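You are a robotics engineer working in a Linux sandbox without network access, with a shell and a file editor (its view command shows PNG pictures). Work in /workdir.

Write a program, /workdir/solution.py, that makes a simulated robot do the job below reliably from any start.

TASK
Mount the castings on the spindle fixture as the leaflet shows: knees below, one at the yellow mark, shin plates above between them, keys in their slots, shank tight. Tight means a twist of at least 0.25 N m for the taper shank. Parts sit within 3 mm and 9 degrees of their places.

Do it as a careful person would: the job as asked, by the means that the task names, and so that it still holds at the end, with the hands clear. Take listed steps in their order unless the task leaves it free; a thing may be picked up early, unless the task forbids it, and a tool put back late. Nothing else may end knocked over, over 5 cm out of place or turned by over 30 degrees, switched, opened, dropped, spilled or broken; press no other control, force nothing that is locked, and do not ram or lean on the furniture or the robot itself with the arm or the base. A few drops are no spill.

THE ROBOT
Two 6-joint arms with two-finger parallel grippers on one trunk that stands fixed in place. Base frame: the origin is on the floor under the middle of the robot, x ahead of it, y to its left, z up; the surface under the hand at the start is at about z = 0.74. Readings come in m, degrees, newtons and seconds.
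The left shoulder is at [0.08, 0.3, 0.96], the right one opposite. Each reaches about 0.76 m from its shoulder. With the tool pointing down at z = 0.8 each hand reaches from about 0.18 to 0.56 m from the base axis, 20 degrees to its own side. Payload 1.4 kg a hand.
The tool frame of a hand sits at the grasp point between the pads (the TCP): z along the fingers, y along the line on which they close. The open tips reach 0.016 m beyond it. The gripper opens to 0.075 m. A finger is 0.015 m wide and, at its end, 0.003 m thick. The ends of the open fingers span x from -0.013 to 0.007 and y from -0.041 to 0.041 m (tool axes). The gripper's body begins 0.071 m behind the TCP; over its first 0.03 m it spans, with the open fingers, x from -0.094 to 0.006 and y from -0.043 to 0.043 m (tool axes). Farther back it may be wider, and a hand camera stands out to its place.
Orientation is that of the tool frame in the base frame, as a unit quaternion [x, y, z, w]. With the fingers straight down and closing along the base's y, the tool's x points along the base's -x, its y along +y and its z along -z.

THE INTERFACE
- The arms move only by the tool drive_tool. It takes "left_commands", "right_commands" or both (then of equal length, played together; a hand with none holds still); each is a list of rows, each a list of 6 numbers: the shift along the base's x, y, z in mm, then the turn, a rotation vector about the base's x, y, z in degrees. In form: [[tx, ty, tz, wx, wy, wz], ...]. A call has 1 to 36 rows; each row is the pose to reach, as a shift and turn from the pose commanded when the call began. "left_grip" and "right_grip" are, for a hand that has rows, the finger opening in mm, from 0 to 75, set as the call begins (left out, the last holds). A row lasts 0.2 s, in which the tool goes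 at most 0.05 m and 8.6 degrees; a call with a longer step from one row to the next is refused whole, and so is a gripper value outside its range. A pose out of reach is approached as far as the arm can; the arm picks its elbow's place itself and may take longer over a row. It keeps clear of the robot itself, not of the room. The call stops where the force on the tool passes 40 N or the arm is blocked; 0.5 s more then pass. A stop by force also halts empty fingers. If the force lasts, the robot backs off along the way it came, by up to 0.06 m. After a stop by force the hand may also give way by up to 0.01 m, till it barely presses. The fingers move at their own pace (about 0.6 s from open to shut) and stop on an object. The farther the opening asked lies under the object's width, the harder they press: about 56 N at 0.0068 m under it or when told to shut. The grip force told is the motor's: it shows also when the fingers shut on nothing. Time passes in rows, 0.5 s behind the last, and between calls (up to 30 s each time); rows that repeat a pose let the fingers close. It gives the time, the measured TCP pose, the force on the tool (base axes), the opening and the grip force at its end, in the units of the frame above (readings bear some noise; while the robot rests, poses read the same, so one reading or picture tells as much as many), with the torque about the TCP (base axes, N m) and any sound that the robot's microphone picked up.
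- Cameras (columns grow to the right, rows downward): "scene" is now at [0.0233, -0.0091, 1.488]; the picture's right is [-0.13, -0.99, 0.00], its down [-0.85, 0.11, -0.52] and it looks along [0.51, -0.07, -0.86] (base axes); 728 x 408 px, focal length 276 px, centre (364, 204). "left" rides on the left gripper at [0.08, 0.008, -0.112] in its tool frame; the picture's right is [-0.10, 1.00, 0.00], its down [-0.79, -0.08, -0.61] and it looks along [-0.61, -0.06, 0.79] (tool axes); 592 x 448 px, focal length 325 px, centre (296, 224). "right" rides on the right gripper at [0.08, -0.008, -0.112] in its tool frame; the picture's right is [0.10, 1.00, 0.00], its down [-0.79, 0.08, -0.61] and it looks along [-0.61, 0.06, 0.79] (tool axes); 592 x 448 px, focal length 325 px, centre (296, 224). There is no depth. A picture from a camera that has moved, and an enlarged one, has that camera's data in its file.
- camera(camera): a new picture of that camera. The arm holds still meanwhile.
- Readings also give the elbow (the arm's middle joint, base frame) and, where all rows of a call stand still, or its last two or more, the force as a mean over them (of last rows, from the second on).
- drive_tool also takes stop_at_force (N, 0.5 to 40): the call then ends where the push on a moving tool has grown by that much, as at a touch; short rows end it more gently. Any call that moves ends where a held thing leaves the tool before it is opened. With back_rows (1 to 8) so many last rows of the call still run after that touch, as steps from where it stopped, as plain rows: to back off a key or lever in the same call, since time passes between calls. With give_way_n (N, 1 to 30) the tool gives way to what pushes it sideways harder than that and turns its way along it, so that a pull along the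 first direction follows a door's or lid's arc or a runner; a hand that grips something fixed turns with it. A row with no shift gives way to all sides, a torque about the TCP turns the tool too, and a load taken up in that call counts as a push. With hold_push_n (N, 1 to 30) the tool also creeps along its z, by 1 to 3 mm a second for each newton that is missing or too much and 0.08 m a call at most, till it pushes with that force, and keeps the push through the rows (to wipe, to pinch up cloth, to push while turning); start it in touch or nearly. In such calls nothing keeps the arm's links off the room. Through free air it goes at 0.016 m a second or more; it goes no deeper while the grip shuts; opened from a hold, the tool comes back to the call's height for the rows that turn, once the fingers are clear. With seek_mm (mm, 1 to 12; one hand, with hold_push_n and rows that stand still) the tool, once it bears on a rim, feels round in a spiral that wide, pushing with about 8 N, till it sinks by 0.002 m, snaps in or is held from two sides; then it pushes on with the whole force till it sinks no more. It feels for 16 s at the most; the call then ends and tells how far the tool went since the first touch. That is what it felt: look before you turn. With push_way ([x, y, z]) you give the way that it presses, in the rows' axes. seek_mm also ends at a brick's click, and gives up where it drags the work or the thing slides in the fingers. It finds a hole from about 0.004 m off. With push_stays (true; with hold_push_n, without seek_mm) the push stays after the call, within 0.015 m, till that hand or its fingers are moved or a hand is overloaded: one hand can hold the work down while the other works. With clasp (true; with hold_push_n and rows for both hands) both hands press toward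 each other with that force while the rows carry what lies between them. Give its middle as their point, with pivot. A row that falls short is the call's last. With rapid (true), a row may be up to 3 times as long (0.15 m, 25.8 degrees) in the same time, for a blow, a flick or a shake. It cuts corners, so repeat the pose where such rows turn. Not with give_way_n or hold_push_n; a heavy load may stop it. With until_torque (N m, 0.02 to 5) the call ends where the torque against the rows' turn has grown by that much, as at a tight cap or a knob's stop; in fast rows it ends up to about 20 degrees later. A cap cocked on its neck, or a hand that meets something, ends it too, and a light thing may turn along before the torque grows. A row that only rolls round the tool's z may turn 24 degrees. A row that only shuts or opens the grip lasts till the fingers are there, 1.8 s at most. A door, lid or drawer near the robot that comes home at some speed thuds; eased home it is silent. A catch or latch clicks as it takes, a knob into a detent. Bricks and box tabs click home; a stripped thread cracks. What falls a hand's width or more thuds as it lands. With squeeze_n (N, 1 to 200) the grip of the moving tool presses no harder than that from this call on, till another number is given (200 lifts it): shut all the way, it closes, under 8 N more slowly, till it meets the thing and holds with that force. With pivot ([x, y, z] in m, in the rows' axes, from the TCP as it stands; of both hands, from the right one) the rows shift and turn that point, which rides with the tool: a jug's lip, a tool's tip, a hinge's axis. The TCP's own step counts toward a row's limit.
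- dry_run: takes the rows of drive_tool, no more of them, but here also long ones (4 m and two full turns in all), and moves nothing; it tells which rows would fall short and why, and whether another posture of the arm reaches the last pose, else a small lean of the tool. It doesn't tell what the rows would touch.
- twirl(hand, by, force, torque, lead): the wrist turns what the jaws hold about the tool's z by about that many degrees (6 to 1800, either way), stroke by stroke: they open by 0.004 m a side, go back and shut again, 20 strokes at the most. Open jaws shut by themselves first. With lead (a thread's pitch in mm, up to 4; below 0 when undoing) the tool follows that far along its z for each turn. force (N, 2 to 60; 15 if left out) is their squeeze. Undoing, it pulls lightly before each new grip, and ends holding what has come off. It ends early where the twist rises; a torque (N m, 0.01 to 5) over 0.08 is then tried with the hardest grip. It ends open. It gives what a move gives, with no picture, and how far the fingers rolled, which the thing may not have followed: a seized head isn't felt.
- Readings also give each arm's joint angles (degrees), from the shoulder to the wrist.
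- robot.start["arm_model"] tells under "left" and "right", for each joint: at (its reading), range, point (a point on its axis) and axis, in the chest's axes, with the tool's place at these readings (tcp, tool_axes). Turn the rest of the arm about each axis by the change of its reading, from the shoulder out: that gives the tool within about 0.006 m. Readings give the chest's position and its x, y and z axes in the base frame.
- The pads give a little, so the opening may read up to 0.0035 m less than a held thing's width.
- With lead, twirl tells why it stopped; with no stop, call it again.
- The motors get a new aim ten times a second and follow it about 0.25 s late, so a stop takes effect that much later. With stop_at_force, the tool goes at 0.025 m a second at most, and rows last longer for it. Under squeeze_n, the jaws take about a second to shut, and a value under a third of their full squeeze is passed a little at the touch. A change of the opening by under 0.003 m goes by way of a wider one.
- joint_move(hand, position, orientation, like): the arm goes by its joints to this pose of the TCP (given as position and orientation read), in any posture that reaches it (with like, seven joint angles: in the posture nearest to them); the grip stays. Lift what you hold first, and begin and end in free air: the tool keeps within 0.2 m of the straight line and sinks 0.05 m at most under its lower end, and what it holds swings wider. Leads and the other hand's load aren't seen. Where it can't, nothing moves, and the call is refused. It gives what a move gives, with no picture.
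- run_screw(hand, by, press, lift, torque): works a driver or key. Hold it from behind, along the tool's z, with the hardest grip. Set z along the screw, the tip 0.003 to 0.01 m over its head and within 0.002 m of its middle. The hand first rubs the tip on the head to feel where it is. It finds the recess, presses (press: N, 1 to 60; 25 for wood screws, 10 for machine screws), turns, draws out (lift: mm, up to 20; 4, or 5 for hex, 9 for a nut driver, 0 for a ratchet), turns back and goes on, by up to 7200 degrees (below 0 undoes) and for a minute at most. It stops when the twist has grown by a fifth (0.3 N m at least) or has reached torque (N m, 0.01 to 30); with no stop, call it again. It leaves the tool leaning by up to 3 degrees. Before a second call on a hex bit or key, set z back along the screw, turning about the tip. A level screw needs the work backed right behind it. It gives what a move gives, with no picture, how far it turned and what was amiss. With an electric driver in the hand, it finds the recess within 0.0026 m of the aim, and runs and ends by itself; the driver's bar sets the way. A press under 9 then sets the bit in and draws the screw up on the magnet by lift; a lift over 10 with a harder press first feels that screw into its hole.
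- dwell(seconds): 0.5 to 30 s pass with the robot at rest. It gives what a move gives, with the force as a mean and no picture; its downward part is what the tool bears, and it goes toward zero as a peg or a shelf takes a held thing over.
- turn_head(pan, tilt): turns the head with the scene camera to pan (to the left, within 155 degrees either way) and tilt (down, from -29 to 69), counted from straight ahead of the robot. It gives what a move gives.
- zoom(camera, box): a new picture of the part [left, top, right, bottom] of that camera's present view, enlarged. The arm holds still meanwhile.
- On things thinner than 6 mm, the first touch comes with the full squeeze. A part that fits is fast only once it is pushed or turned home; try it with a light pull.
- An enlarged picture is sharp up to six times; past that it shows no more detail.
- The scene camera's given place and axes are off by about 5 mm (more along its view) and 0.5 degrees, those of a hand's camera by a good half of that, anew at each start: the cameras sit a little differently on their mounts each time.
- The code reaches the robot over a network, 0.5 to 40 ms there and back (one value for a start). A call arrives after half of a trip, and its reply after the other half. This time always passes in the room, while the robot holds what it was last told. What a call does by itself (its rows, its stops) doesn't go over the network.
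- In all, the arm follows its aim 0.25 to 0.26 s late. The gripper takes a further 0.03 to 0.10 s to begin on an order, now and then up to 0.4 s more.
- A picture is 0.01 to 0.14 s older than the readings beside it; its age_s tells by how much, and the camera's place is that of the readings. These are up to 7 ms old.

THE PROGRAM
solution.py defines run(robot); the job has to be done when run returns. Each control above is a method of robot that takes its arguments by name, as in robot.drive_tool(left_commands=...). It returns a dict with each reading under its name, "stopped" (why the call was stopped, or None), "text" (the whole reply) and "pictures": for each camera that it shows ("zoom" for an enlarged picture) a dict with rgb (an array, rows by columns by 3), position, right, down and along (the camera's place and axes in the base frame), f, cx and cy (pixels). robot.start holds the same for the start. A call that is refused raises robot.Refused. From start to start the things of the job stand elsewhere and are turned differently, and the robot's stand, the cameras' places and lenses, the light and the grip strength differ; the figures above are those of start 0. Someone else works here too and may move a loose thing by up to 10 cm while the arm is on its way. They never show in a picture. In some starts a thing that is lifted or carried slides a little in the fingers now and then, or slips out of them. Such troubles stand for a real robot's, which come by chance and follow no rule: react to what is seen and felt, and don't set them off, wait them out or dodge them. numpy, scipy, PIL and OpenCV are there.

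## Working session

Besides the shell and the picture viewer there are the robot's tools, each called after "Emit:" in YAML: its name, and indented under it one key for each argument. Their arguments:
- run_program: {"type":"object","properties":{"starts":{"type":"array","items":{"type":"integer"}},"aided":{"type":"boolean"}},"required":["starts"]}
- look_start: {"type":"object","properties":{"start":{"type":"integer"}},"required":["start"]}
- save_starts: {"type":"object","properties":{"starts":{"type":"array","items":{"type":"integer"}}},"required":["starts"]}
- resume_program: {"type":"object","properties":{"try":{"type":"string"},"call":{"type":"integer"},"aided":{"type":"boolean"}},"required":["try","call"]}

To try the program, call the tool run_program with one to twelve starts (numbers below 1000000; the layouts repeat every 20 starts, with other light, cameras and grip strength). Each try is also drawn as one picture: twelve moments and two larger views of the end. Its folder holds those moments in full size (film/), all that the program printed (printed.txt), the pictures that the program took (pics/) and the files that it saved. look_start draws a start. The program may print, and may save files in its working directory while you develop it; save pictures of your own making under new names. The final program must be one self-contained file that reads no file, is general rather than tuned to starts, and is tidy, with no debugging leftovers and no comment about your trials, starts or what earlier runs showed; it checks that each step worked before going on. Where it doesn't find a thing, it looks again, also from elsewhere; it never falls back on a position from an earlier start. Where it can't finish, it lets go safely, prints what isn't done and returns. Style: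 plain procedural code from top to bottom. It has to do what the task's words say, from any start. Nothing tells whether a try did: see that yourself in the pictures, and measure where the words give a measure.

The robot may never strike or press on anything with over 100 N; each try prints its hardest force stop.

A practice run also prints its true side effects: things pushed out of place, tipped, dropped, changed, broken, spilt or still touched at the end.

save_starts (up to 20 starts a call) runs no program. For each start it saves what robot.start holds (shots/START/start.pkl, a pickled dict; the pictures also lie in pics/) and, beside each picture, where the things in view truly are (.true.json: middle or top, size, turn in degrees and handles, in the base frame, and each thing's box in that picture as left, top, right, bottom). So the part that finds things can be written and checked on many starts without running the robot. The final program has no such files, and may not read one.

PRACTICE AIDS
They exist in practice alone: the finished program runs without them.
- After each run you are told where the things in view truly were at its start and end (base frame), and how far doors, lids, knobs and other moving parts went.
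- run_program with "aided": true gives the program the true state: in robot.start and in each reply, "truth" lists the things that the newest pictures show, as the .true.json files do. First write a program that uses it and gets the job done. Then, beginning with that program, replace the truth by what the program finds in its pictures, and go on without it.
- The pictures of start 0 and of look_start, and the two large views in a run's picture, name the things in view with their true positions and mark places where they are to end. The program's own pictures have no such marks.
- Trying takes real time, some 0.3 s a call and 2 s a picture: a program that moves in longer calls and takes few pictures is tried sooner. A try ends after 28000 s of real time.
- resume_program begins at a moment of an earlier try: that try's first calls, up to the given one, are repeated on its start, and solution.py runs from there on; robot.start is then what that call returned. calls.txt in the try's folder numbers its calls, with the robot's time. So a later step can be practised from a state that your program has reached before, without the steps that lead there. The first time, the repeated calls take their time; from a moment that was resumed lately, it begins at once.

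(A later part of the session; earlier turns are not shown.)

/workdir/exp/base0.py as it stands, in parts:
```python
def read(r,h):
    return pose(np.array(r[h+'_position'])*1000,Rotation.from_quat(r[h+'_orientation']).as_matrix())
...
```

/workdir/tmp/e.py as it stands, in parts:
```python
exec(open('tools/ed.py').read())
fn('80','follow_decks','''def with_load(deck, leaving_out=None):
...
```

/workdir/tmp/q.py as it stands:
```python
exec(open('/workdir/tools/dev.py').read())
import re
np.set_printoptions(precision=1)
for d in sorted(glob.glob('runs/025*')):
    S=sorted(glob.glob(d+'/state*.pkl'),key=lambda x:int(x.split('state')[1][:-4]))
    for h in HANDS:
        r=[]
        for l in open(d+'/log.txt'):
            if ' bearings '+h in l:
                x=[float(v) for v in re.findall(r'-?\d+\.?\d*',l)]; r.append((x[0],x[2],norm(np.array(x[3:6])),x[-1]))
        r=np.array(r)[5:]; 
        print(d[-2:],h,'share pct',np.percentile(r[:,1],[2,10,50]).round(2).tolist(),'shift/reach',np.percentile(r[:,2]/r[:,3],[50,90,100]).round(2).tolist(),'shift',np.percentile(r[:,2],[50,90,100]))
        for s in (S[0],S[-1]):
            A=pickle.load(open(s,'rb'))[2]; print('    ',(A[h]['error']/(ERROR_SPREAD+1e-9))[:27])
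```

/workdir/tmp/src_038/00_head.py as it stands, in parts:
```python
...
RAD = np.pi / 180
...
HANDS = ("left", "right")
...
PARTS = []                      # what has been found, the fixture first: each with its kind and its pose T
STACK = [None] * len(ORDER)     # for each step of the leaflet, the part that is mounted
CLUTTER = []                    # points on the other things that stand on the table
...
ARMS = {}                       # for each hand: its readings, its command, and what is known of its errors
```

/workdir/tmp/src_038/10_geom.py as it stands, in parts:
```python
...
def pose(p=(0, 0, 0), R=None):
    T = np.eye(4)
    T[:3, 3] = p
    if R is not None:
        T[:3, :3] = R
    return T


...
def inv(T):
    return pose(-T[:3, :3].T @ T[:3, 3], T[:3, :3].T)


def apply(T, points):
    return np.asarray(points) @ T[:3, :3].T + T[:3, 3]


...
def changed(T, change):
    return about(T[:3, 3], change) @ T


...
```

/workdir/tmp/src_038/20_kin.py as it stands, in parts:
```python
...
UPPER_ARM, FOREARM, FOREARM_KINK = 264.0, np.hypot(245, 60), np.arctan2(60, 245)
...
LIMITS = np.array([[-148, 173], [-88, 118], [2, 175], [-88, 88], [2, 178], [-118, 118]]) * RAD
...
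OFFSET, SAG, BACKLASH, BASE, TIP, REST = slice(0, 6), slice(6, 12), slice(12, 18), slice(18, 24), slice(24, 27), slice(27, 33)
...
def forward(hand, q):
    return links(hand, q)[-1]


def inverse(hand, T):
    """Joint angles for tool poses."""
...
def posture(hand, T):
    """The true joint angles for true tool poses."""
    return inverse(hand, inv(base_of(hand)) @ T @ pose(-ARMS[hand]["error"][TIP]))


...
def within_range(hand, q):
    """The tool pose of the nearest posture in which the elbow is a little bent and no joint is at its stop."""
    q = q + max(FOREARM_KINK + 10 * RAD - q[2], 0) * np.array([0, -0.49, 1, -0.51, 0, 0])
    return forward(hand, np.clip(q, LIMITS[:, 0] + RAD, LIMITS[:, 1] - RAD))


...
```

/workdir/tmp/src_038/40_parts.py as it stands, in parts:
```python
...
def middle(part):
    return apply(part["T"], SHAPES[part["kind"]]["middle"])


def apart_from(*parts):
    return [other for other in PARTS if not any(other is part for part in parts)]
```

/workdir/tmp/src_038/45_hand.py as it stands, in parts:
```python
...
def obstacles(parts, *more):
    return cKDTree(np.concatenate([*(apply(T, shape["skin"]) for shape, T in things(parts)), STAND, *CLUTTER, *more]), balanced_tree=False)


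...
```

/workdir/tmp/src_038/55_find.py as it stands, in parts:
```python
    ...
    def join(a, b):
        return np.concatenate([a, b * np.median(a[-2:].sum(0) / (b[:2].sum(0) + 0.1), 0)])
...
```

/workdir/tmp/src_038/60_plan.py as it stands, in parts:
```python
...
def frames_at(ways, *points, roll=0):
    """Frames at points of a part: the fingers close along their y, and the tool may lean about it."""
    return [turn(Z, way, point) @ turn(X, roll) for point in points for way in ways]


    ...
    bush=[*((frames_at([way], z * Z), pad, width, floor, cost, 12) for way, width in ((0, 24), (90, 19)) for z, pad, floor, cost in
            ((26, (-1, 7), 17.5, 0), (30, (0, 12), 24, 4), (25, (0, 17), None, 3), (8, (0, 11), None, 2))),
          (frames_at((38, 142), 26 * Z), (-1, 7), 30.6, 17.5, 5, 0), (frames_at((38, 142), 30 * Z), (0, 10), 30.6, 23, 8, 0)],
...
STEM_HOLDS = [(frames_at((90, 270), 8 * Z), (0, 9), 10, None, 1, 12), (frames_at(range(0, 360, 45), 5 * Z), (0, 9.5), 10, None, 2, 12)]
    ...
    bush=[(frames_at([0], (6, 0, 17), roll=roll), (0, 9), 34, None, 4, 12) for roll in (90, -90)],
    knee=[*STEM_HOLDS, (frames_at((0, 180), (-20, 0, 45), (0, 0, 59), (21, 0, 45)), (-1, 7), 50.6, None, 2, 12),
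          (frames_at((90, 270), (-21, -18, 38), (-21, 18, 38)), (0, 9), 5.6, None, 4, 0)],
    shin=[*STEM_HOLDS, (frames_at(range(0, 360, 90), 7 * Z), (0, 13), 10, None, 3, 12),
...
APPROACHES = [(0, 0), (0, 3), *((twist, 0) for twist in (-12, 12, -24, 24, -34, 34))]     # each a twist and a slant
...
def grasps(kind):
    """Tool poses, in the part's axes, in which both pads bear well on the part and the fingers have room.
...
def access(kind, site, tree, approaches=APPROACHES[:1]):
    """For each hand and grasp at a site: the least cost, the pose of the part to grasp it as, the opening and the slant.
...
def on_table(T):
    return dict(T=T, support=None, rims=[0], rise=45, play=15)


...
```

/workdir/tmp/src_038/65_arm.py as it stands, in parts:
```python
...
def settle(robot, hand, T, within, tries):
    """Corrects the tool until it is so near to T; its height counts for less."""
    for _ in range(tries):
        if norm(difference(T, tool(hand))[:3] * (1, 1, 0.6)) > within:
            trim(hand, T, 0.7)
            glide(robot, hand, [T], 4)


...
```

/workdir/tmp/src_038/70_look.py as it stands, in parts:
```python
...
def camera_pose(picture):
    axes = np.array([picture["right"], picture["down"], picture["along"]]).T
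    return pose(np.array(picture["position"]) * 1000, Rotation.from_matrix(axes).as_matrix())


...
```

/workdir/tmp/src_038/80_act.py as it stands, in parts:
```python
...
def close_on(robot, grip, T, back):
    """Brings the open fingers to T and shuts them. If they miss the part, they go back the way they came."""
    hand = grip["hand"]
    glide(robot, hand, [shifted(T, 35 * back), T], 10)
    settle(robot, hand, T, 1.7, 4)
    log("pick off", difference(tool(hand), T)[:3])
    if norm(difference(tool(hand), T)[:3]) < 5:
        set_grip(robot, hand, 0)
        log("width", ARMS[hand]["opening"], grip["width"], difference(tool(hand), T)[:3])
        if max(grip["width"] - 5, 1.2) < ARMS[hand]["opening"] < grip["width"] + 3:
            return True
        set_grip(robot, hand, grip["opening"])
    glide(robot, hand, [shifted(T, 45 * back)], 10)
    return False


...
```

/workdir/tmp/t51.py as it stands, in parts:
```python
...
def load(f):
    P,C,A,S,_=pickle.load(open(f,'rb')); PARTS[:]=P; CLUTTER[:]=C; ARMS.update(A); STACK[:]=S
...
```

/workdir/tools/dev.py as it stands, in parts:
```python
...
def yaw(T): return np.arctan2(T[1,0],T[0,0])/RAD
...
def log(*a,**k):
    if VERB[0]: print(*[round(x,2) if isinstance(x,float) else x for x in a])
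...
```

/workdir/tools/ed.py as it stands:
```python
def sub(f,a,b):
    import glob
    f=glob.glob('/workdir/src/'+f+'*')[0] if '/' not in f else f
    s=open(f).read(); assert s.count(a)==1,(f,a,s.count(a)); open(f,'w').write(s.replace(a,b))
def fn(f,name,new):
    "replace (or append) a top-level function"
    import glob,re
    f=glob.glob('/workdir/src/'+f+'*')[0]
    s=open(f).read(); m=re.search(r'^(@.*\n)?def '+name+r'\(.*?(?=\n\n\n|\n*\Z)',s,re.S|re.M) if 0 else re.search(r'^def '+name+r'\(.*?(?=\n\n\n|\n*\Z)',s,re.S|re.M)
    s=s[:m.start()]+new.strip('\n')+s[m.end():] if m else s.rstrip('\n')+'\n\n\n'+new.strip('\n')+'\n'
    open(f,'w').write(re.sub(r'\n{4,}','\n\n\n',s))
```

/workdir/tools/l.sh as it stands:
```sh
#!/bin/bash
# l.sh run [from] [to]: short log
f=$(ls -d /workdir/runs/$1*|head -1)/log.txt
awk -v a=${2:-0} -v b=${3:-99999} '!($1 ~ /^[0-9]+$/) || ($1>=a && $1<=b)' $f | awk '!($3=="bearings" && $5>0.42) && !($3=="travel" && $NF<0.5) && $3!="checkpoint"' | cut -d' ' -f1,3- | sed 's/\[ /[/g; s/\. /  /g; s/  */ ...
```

```bash
cd /workdir; grep -n "within_range\|inverse(" src/*.py | cut -c1-170; cat > tmp/t52.py <<'E'
exec(open('/workdir/tools/dev.py').read())
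R=[]
for d in sorted(glob.glob('runs/03[35679]_*')):
    fs=sorted(glob.glob(d+'/state*.pkl'),key=lambda f:int(f.split('state')[-1][:-4]))
    P,C,A,S,_=pickle.load(open(fs[len(fs)//2],'rb')); ARMS.update(A)
    F=P[0]['T']; true=np.array([round((F[0,3]-498.3)/50)*50+498.3,round(F[1,3]/50)*50,740]); W=F@inv(pose(true))
    row=[*(F[:2,3]-true[:2]),yaw(F)]
    for h in HANDS:
        q=np.array([11,77,55,-6,92,1])*RAD; T=W@forward(h,q)
        row+=[*(inverse(h,T)-q)[[2]]/RAD,*(posture(h,T)-q)[1:]/RAD]
    R.append(row)
R=np.array(R); print(len(R)); print(R.mean(0)); print(R.std(0)); print(R.min(0)); print(R.max(0))
E
timeout 300 python3 -u tmp/t52.py | head -50
```

```text
src/20_kin.py:29:def inverse(hand, T):
src/20_kin.py:58:    return inverse(hand, inv(base_of(hand)) @ T @ pose(-ARMS[hand]["error"][TIP]))
src/20_kin.py:63:    q = np.array([inverse(hand, T), posture(hand, T) - ARMS[hand]["error"][OFFSET]])
src/20_kin.py:68:def within_range(hand, q):
src/20_kin.py:76:    q = inverse(hand, T)
src/65_arm.py:25:    e, q = ARMS[hand]["error"], inverse(hand, T)
src/65_arm.py:31:    q = posture(hand, changed(within_range(hand, inverse(hand, T)), -ARMS[hand]["error"][REST]))
src/65_arm.py:32:    return within_range(hand, q - joint_errors(hand, q))
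src/65_arm.py:55:    q = inverse(hand, np.array([arm["read"], *path, T]))
src/65_arm.py:81:        arm.update(command=T, aim=T, sent=inverse(hand, T), lead=np.zeros(6))
src/65_arm.py:124:    arm, q = ARMS[hand], inverse(hand, T)
src/65_arm.py:209:        if inverse(hand, way)[:, 2].min() < 40 * RAD:
src/70_look.py:24:    ARMS[hand] = dict(read=T, command=T, aim=T, sent=inverse(hand, T), trim=np.zeros(6), lead=np.zeros(6), play=np.zeros(6),
41
[ 1.64  0.25  0.09 -0.97  0.57 -0.09  0.25 -0.11  0.42 -1.43  0.36 -0.43  0.59  0.14  0.22]
[6.11 6.26 0.31 4.17 2.73 5.58 2.85 0.24 0.27 3.92 2.62 5.27 2.69 0.38 0.22]
[-17.01 -14.4   -0.69 -12.28  -3.78 -13.47  -3.06  -0.62  -0.15  -9.    -6.08  -9.63  -6.07  -0.31  -0.31]
[13.62 17.12  0.68  9.21  6.87  7.03  7.19  0.33  0.92  9.69  4.79 12.18  5.36  1.35  0.58]
```

```bash
cd /workdir; cat > tmp/t53.py <<'E'
exec(open('/workdir/tools/dev.py').read())
R=[];N=[]
for d in sorted(glob.glob('runs/03[35679]_*')+glob.glob('runs/032_*')):
    fs=sorted(glob.glob(d+'/state*.pkl'),key=lambda f:int(f.split('state')[-1][:-4]))
    if not fs: continue
    P,C,A,S,_=pickle.load(open(fs[0],'rb')); ARMS.update(A)
    if len(A['left']['error'])!=33: continue
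    f=open(d+'/log.pkl','rb')
    while 1:
        e=pickle.load(f)
        if e[1]=='zoom': break
    if e[2]['camera']!='scene': continue
    cam=camera_pose(e[3]['pictures']['zoom'])
    F=P[0]['T']; true=np.array([round((F[0,3]-498.3)/50)*50+498.3,round(F[1,3]/50)*50,740])
    R.append([F[:3,3]-true,A['left']['error'][BASE][:3],A['right']['error'][BASE][:3],P[0]['head']['T'][:3,3]-cam[:3,3]]); N.append(d[5:])
R=np.array(R); print(R.shape); print('mean',R.mean(0),'\nstd',R.std(0)); print(N[-1],R[-1])
for i in (0,1):
    y=R[:,0,i]
    for cols in ([R[:,1,i]+R[:,2,i]],[R[:,3,i]],[R[:,1,i]+R[:,2,i],R[:,3,i]],[R[:,1,i]+R[:,2,i],R[:,3,i],R[:,3,2]]):
        Xm=np.array(cols).T; c=np.linalg.lstsq(Xm,y,rcond=None)[0]; r=y-Xm@c; print(i,c,np.sqrt((r**2).mean()).round(1),abs(r).max().round(1),r[-1].round(1))
E
timeout 300 python3 -u tmp/t53.py | head -50
```

```text
(49, 4, 3)
mean [[ 2.56  0.   -0.  ]
 [ 4.77 -0.45  0.77]
 [ 4.71 -1.7   1.15]
 [-1.25  0.54  5.47]] 
std [[ 6.56  5.98  0.  ]
 [ 8.3   5.72  1.02]
 [10.76  5.52  0.63]
 [ 5.96  3.67  4.79]]
039_start3042 [[13.05 -0.26  0.  ]
 [17.94 -1.73  1.51]
 [17.76 -1.83  1.16]
 [-2.53  4.04  6.61]]
0 [0.26] 5.4 14.1 3.9
0 [0.72] 5.5 14.9 14.9
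0 [0.21 0.58] 4.1 12.3 7.1
0 [0.13 0.86 0.44] 3.3 8.4 7.6
1 [0.47] 3.1 6.3 1.4
1 [0.89] 5.0 11.5 -3.8
1 [0.44 0.18] 3.0 6.8 0.6
1 [0.48 0.09 0.1 ] 3.0 7.7 0.4
```

```bash
cd /workdir; cat > tmp/t54.py <<'E'
exec(open('/workdir/tools/dev.py').read())
from multiprocessing import Pool
import copy
def frame(P):
    F=P[0]['T']; return F@inv(pose((round((F[0,3]-498.3)/50)*50+498.3,round(F[1,3]/50)*50,740)))
CAL=[]
for d in sorted(glob.glob('runs/03[35679]_*')+glob.glob('runs/032_*')):
    fs=sorted(glob.glob(d+'/state*.pkl'),key=lambda f:int(f.split('state')[-1][:-4]))
    if fs:
        P,C,A,S,_=pickle.load(open(fs[len(fs)//2],'rb')); CAL.append((d[5:],frame(P),{h:A[h]['error'] for h in HANDS}))
CASES=dict(a=('runs/037_start162/state391.pkl','bush',(759,165)),b=('runs/037_start176/state399.pkl','bush',(747,170)),c=('runs/037_start175/state251.pkl','knee',None))
def f(a):
    case,k=a; name,W,E=CAL[k]; fn,kind,true=CASES[case]
    P,C,A,S,_=pickle.load(open(fn,'rb')); PARTS[:]=P; ARMS.update(A); STACK[:]=S; D=W@inv(frame(P))
    for p in P: p['T']=D@p['T']
    CLUTTER[:]=[apply(D,c) for c in C]
    for h in HANDS: ARMS[h]['error']=E[h]
    p=max((p for p in PARTS if p['kind']==kind),key=lambda p:middle(p)[0])
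    if true: p['T'][:2,3]=apply(W,(*true,740))[:2]
    G,w,gc,*_=grasps(kind); held,starts,_,_=access(kind,on_table(p['T']),obstacles(apart_from(p)),APPROACHES)
    c=held[0]+gc; g=c.argmin(); T=starts[0,g]@G[g]
    return c[g],inverse('left',inv(W)@T)[2]/RAD
for case in sys.argv[1]:
    with Pool(2) as pool: R=np.array(pool.map(f,[(case,k) for k in range(len(CAL))]))
    o=np.argsort(-R[:,0])[:12]; print(case,'none',np.isinf(R[:,0]).sum(),'of',len(R),'truly short',((R[:,1]<14)&np.isfinite(R[:,0])).sum(),' '.join('%.0f/%.0f'%tuple(r) for r in R[o]))
E
timeout 500 python3 -u tmp/t54.py abc | head
```

```text
a none 4 of 49 truly short 0 inf/14 inf/14 inf/14 inf/14 43/44 42/44 38/44 33/44 29/44 27/44 25/44 25/44
b none 5 of 49 truly short 1 inf/14 inf/14 inf/14 inf/14 inf/14 41/43 40/43 36/43 33/43 29/43 24/43 23/43
c none 11 of 49 truly short 2 inf/14 inf/14 inf/14 inf/14 inf/14 inf/14 inf/14 inf/14 inf/14 inf/14 inf/14 33/42
```

```bash
cd /workdir; python3 - <<'E'
exec(open('tools/ed.py').read())
fn('20','leeway','''
def scene_shift():
    """How far the whole scene seems to be shifted: most of the error that both arms' bases share is the head camera's."""
    return pose(0.7 * np.mean([arm["error"][BASE][:3] for arm in ARMS.values()], 0) * (1, 1, 0))


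def leeway(hand, T):
    """By how many degrees the joints stay inside their range, as they stand and as they are read, for true tool poses."""
    q = np.array([inverse(hand, inv(scene_shift()) @ T), posture(hand, T) - ARMS[hand]["error"][OFFSET]])
    margin = np.minimum(q - LIMITS[:, 0], LIMITS[:, 1] - q).min(-1)
    return np.minimum(margin / RAD - 3, ((q[..., 2] - FOREARM_KINK) / RAD - 14) / 2).min(0)
''')
sub('65','''    q = posture(hand, changed(within_range(hand, inverse(hand, T)), -ARMS[hand]["error"][REST]))
''','''    reached = scene_shift() @ within_range(hand, inverse(hand, inv(scene_shift()) @ T))
    q = posture(hand, changed(reached, -ARMS[hand]["error"][REST]))
''')
E
timeout 500 python3 -u tmp/t54.py abc | head; tools/l.sh 037_start175 251 330 | grep -v "watch\|way round\|survey" | cut -c1-130; tools/l.sh 037_start176 399 455 | grep -v "watch\|way round\|survey" | cut -c1-130
```

```text
a none 3 of 49 truly short 0 inf/14 inf/14 inf/14 43/44 42/44 38/44 25/44 25/44 24/44 24/44 22/39 20/36
b none 4 of 49 truly short 1 inf/14 inf/14 inf/14 inf/14 41/43 40/43 23/43 23/43 23/43 22/43 22/43 22/43
c none 6 of 49 truly short 6 inf/14 inf/14 inf/14 inf/14 inf/14 inf/14 33/42 32/42 32/42 32/42 31/42 31/42
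251 measure knee 0.54 [1.5 -0.9 1.1] [1.8 2.1 0.8] #38
251 PLACED knee [0.2 0.1 1.1] [1.8 2.1 0.8]
251 MOVE 6 knee l stop 27.12 50.6 [766.6 326.4 759.7] tilt 10.77
254 measure knee 0.61 [-0.6 -0.3 0.4] [0.1 -0.2 -0.6] #39
255 pick off [0.3 0.7 2.5]
256 width 56.5 50.6 [2.7 0.3 3.5]
258 NOTE failed
277 NOTE hunt knee [726.5 310.7 773 ] 0.57 [767.7 333.7 761 ] 0.47 #41
277 measure knee 0.48 [-0 0 -0.] [0 -0 0.] #42
277 MOVE 6 knee l stop 35.99 50.6 [767.7 333.7 761 ] tilt 10.77
280 measure knee 0.59 [-0.8 -0.2 0.4] [0.1 -0.3 -0.4] #43
283 pick off [0.9 -0.4 -1.6]
284 width 55.6 50.6 [3.8 -1.2 2.3]
286 NOTE failed
303 NOTE hunt knee [727.3 316.9 773 ] 0.54 [768.7 338.4 761.4] 0.47 #45
303 measure knee 0.51 [0 -0 -0.] [-0.1 -0 -0.1] #46
303 MOVE 6 knee l stop 21.15 50.6 [768.7 338.4 761.4] tilt 5.77
306 measure knee 0.48 [-2.4 -0.4 0.5] [0.1 -0 0.9] #47
308 pick off [0.1 -1.2 2 ]
309 width 50.9 50.6 [0.9 -1.4 2.6]
310 lifted knee [1 -2.6 4.7] [1.3 -0.9 5.8 -0.1 -0.4 -0.3]
317 measure bush 0.46 [-1.8 0.5 0.3] [-0.3 -1.2 4.2] #48
317 measure knee 0.49 [-0.9 -1.1 -9 ] [-2.6 3.9 -0.2] #49
317 off [-0.7 -1.2 15.5 -2.2 5.4 -4.2] [0.7 0.2 4.9 -0.2 -0.3 0.2]
320 settled [-0.1 -0.8 20.5 -0.2 -0.3 0.1]
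321 down 12.7 [0.3 -0.7 17.4 -0.3 -0.3 0.1]
322 eased [-0.6 0.5 16.7 -0.1 0 0 ]
323 down 10.7 [1.1 -0.2 10.7 -0.1 -0.4 0.1]
324 down -2.5 [2.4 -1 1.2 -0.1 -0.7 0.1]
329 measure knee 0.53 [-2.9 -2.2 0.8] [4.3 -6.1 1 ] #50
329 PLACED knee [0.5 0.3 1.2] [4.3 -6.1 1 ]
329 MOVE 6 knee r goal 0.07 50.6 [423.2 1.8 822.5] tilt 26.95
399 deck 0.58 -1.84 -0.77
399 measure bush 0.69 [2.7 1.4 0 ] [-0.5 -0.5 -0.7] #62
399 PLACED bush [2.8 1.2 0 ] [-0.5 -0.5 -0.7]
399 MOVE 11 bush l stop 16.79 30.6 [750.3 158.3 756.9] tilt 55.0
402 measure bush 0.76 [0.1 -0.2 -0 ] [-0.3 -0.5 -0.9] #63
407 pick off [-1.9 0.8 -7.9]
408 NOTE failed
417 MOVE 11 bush l stop 18.84 30.6 [750.3 158.3 756.9] tilt 55.0
420 measure bush 0.77 [-0 -0 0.] [-0.2 -0.4 -0.8] #65
425 pick off [-2.1 1.3 -6.7]
426 NOTE failed
443 NOTE hunt bush [746 157 757.] 0.65 [746.7 159.8 758.2] 1.0 #67
443 measure bush 0.47 [0 0 0.] [0 -0 0.] #68
443 MOVE 11 bush l stop 15.96 24.0 [746.7 159.8 758.2] tilt 50.0
446 measure bush 0.77 [1.3 -0.2 -0.5] [0.2 -0 0.6] #69
451 pick off [0.7 0.5 0.9]
452 width 23.2 24.0 [0.4 0.6 0.6]
453 lifted bush [0 -0.7 2.5] [0.5 -1.5 2.7 0 -0.2 -0.1]
```

```bash
cd /workdir; cat tools/q.py; timeout 100 python3 tools/q.py 37 176 399 409 | cut -c1-170 | head -14;  timeout 100 python3 tools/q.py 37 176 444 453 | cut -c1-170 | head -14
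```

```text
# q.py RUN START from to: commanded joints, and read - commanded
exec(open('/workdir/tools/dev.py').read())
np.set_printoptions(precision=1)
def track(run,s):
    L=loadlog((run,s)); C={h:rd(L[0][3],h) for h in HANDS}
    for n,name,kw,o,dt in L:
        if name=='joint_move': C[kw['hand']]=pose(np.array(kw['position'])*1000,Rotation.from_quat(kw['orientation']).as_matrix())
        if name=='drive_tool':
            h='left' if 'left_commands' in kw else 'right'
            path=[changed(C[h],np.array(r)*(1,1,1,RAD,RAD,RAD)) for r in kw[h+'_commands']]; C[h]=path[-1]
            yield n,h,inverse(h,np.array(path))/RAD,np.delete(o[h+'_joint angles'],2),o,difference(rd(o,h),C[h])[:3]
if len(sys.argv)>4:
    run,s,a,b=map(int,sys.argv[1:5]); t=0
    for n,h,q,r,o,d in track(run,s):
        if a<=n<=b: print(n,h[0],len(q),'%.1fs'%(o['time_s']-t),*[' '.join(str(x).split()) for x in (q[-1].round(),r-q[-1],d.round(),np.round(o[h+'_contact_force']),np.array(o[h+'_moment']))],round(o[h+'_grip_width']*1000),'STOP' if o['stopped'] else '',*[l[:250] for l in o['text'].split('\n') if 'reach' in l])
        t=o['time_s']
400 l 12 8.5s [ 7. 72. 43. 9. 73. -9.] [-0.1 -0.6 0.5 -0.1 -0.3 -0.2] [-0. 2. 3.] [-11. 1. 1.] [ 0. -0.1 -0. ] 47 
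401 l 4 1.3s [ 7. 72. 43. 9. 73. -9.] [-0.2 -0.6 0.5 -0.1 -0.3 -0.2] [-0. 2. 4.] [-5. 0. 1.] [ 0. -0. -0.1] 47 
403 l 7 2.1s [ 7. 76. 45. 2. 71. -11.] [-0. -0.4 -0.1 0.6 0.4 0.1] [0. 1. 4.] [-0. -0. 0.] [0. 0.1 0. ] 47 
404 l 3 1.1s [ 7. 76. 45. 2. 71. -10.] [ 0.1 0.2 -0.2 0.3 0. -0.2] [-1. -1. -3.] [10. -3. -3.] [-0. 0.1 0.1] 47 
405 l 3 1.2s [ 7. 75. 45. 2. 72. -10.] [ 0.1 0.6 0.1 -0.1 -0.2 -0.3] [-2. -1. -8.] [ 9. -1. -4.] [-0. -0.1 -0.1] 47 
406 l 2 0.9s [ 7. 76. 45. 2. 72. -10.] [ 0. -0.2 0.1 -0. -0.1 -0.3] [0. 0. 2.] [-3. -0. 1.] [ 0. -0. -0.] 47 
407 l 3 1.2s [ 7. 76. 45. 2. 72. -10.] [-0.1 -0.1 -0.1 -0.2 -0.2 -0.2] [1. 1. 3.] [-15. 1. 4.] [-0.1 -0.1 -0. ] 47 
408 l 6 1.7s [ 7. 70. 44. 8. 71. -10.] [-0. 0.9 -0. -0. 0.1 -0.2] [ -1. 2. -10.] [-2. 1. -2.] [ 0. -0.1 0. ] 47 
409 l 28 6.2s [-74. 6. 92. 59. 90. 1.] [ 0.3 0.5 -0.3 -0.1 -0.1 -0.1] [ 3. 2. -1.] [ 1. 4. -0.] [ 0.1 -0.1 -0.1] 47 
444 l 8 18.6s [11. 70. 45. 12. 95. 8.] [-0.1 -0.5 0.2 0. -0.2 -0.3] [1. 1. 4.] [ 8. -1. -1.] [ 0. 0.1 -0.1] 48 
445 l 4 1.3s [11. 70. 45. 12. 95. 8.] [-0.1 -0.5 0.2 -0.1 -0.1 -0.2] [1. 1. 4.] [1. 0. 0.] [ 0. 0. -0.] 48 
447 l 7 2.1s [13. 75. 44. 7. 98. 10.] [-0.2 -0.8 0.8 -0.3 -0.3 -0.2] [-0. 1. 4.] [-2. 1. 1.] [ 0. 0.1 -0. ] 48 
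448 l 3 1.2s [12. 75. 43. 7. 97. 9.] [ 0.2 -0.3 0.4 -0.2 0.3 -0. ] [-1. -2. 1.] [ 3. -1. -1.] [-0. 0.1 0. ] 48 
449 l 3 1.1s [12. 75. 44. 7. 96. 9.] [ 0.1 -0.3 0.8 -0.7 0.1 0.2] [-1. -0. -1.] [ 2. 0. -0.] [0. 0.1 0.1] 48 
450 l 3 1.2s [12. 75. 43. 8. 97. 9.] [-0. -0. 0.3 -0.3 0.1 0.1] [-0. 1. -1.] [ 3. -1. 0.] [-0. 0. -0.] 48 
451 l 3 1.1s [12. 74. 45. 7. 97. 9.] [-0.2 0.6 0.3 -0.2 -0.1 0.1] [-1. 3. -8.] [ 4. -1. -0.] [ 0. 0. -0.] 48 
452 l 1 0.9s [12. 74. 45. 7. 97. 9.] [-0.2 0.6 0.3 -0.2 -0.1 0.1] [-2. 3. -8.] [ 2. -0. -1.] [-0.1 -0. -0.1] 23 
453 l 8 2.2s [13. 70. 42. 14. 97. 9.] [-0.3 0.5 0.7 -0.5 -0.1 -0.1] [ -2. 3. -10.] [ 1. -0. -2.] [ 0. -0. 0.1] 23 
```

```bash
cd /workdir; python3 - <<'E'
exec(open('tools/ed.py').read())
sub('60','(25, (0, 17), None, 3), (8, (0, 11), None, 2))),','(25, (0, 17), None, 3), (28, (0, 20), None, 14), (8, (0, 11), None, 2))),')
sub('60','''    knee=[*STEM_HOLDS, (frames_at((0, 180), (-20, 0, 45), (0, 0, 59), (21, 0, 45)), (-1, 7), 50.6, None, 2, 12),
          (frames_at((90, 270), (-21, -18, 38), (-21, 18, 38)), (0, 9), 5.6, None, 4, 0)],''','''    knee=[*STEM_HOLDS, (frames_at((90, 270), (-21, -18, 38), (-21, 18, 38)), (0, 9), 5.6, None, 4, 0),
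          *((frames_at((0, 180), (-20, 0, 45), (0, 0, 59), (21, 0, 45)), pad, 50.6, None, cost, 12) for pad, cost in (((-1, 7), 2), ((0, 12), 12)))],''')
sub('80','''    settle(robot, hand, T, 1.7, 4)
''','''    settle(robot, hand, T, 1.7, 4)
    settle(robot, hand, T, 3, 4)
''')
sub('/workdir/tmp/t54.py',"return c[g],inverse('left',inv(W)@T)[2]/RAD","return c[g],inverse('left',inv(W)@T)[2]/RAD,w[g],gc[g],np.arccos(-T[2,2])/RAD,(W@inv(scene_shift()))[0,3],E['left'][BASE][0]-W[0,3]")
sub('/workdir/tmp/t54.py',"' '.join('%.0f/%.0f'%tuple(r) for r in R[o])","' | '.join('%.0f e%.0f w%.0f c%.0f t%.0f s%.0f r%.0f'%tuple(r) for r in R[o]),'tips',(R[:,3]>11).sum()")
E
timeout 500 python3 -u tmp/t54.py abc | head
```

```text
a none 1 of 49 truly short 0 inf e14 w24 c0 t170 s12 r-18 | 38 e46 w19 c14 t58 s15 r-16 | 38 e46 w19 c14 t58 s9 r-17 | 24 e46 w19 c14 t58 s9 r-16 | 23 e46 w19 c14 t58 s10 r-14 | 23 e46 w19 c14 t58 s12 r-13 | 22 e46 w19 c14 t58 s3 r-9 | 22 e46 w19 c14 t58 s3 r-9 | 21 e41 w19 c14 t58 s4 r-7 | 20 e41 w19 c14 t58 s2 r-8 | 19 e41 w19 c14 t58 s2 r-9 | 19 e41 w19 c14 t58 s5 r9 tips 11
b none 0 of 49 truly short 1 33 e48 w24 c14 t55 s12 r-18 | 32 e48 w24 c14 t55 s9 r-17 | 32 e48 w24 c14 t55 s15 r-16 | 31 e48 w24 c14 t55 s10 r-14 | 31 e48 w24 c14 t55 s9 r-16 | 31 e48 w24 c14 t55 s12 r-13 | 23 e43 w31 c8 t58 s3 r-9 | 23 e43 w31 c8 t58 s3 r-9 | 23 e43 w31 c8 t58 s2 r-8 | 22 e43 w31 c8 t58 s4 r-7 | 22 e43 w31 c8 t58 s2 r-9 | 22 e43 w31 c8 t58 s5 r9 tips 6
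c none 6 of 49 truly short 6 inf e14 w51 c0 t162 s9 r-16 | inf e14 w51 c0 t162 s15 r-16 | inf e14 w51 c0 t162 s10 r-14 | inf e14 w51 c0 t162 s12 r-18 | inf e14 w51 c0 t162 s12 r-13 | inf e14 w51 c0 t162 s9 r-17 | 33 e42 w51 c4 t57 s3 r-9 | 32 e42 w51 c4 t57 s3 r-9 | 32 e42 w51 c4 t57 s4 r-7 | 32 e42 w51 c4 t57 s2 r-8 | 31 e42 w51 c4 t57 s2 r-9 | 31 e42 w51 c4 t57 s5 r9 tips 0
```

```bash
cd /workdir && wc -l src/* && diff -r src tmp/src_038
```

```text
    29 src/00_head.py
    65 src/10_geom.py
    90 src/20_kin.py
    51 src/30_mesh.py
   105 src/40_parts.py
    70 src/45_hand.py
   169 src/50_vision.py
   180 src/55_find.py
   240 src/60_plan.py
   217 src/65_arm.py
   281 src/70_look.py
   360 src/80_act.py
    87 src/85_screw.py
   138 src/90_main.py
  2082 total
diff -r src/20_kin.py tmp/src_038/20_kin.py
61,65d60
< def scene_shift():
<     """How far the whole scene seems to be shifted: most of the error that both arms' bases share is the head camera's."""
<     return pose(0.7 * np.mean([arm["error"][BASE][:3] for arm in ARMS.values()], 0) * (1, 1, 0))
< 
< 
68c63
<     q = np.array([inverse(hand, inv(scene_shift()) @ T), posture(hand, T) - ARMS[hand]["error"][OFFSET]])
---
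>     q = np.array([inverse(hand, T), posture(hand, T) - ARMS[hand]["error"][OFFSET]])
diff -r src/60_plan.py tmp/src_038/60_plan.py
13c13
<             ((26, (-1, 7), 17.5, 0), (30, (0, 12), 24, 4), (25, (0, 17), None, 3), (28, (0, 20), None, 14), (8, (0, 11), None, 2))),
---
>             ((26, (-1, 7), 17.5, 0), (30, (0, 12), 24, 4), (25, (0, 17), None, 3), (8, (0, 11), None, 2))),
26,27c26,27
<     knee=[*STEM_HOLDS, (frames_at((90, 270), (-21, -18, 38), (-21, 18, 38)), (0, 9), 5.6, None, 4, 0),
<           *((frames_at((0, 180), (-20, 0, 45), (0, 0, 59), (21, 0, 45)), pad, 50.6, None, cost, 12) for pad, cost in (((-1, 7), 2), ((0, 12), 12)))],
---
>     knee=[*STEM_HOLDS, (frames_at((0, 180), (-20, 0, 45), (0, 0, 59), (21, 0, 45)), (-1, 7), 50.6, None, 2, 12),
>           (frames_at((90, 270), (-21, -18, 38), (-21, 18, 38)), (0, 9), 5.6, None, 4, 0)],
diff -r src/65_arm.py tmp/src_038/65_arm.py
31,32c31
<     reached = scene_shift() @ within_range(hand, inverse(hand, inv(scene_shift()) @ T))
<     q = posture(hand, changed(reached, -ARMS[hand]["error"][REST]))
---
>     q = posture(hand, changed(within_range(hand, inverse(hand, T)), -ARMS[hand]["error"][REST]))
diff -r src/80_act.py tmp/src_038/80_act.py
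56d55
<     settle(robot, hand, T, 3, 4)
```

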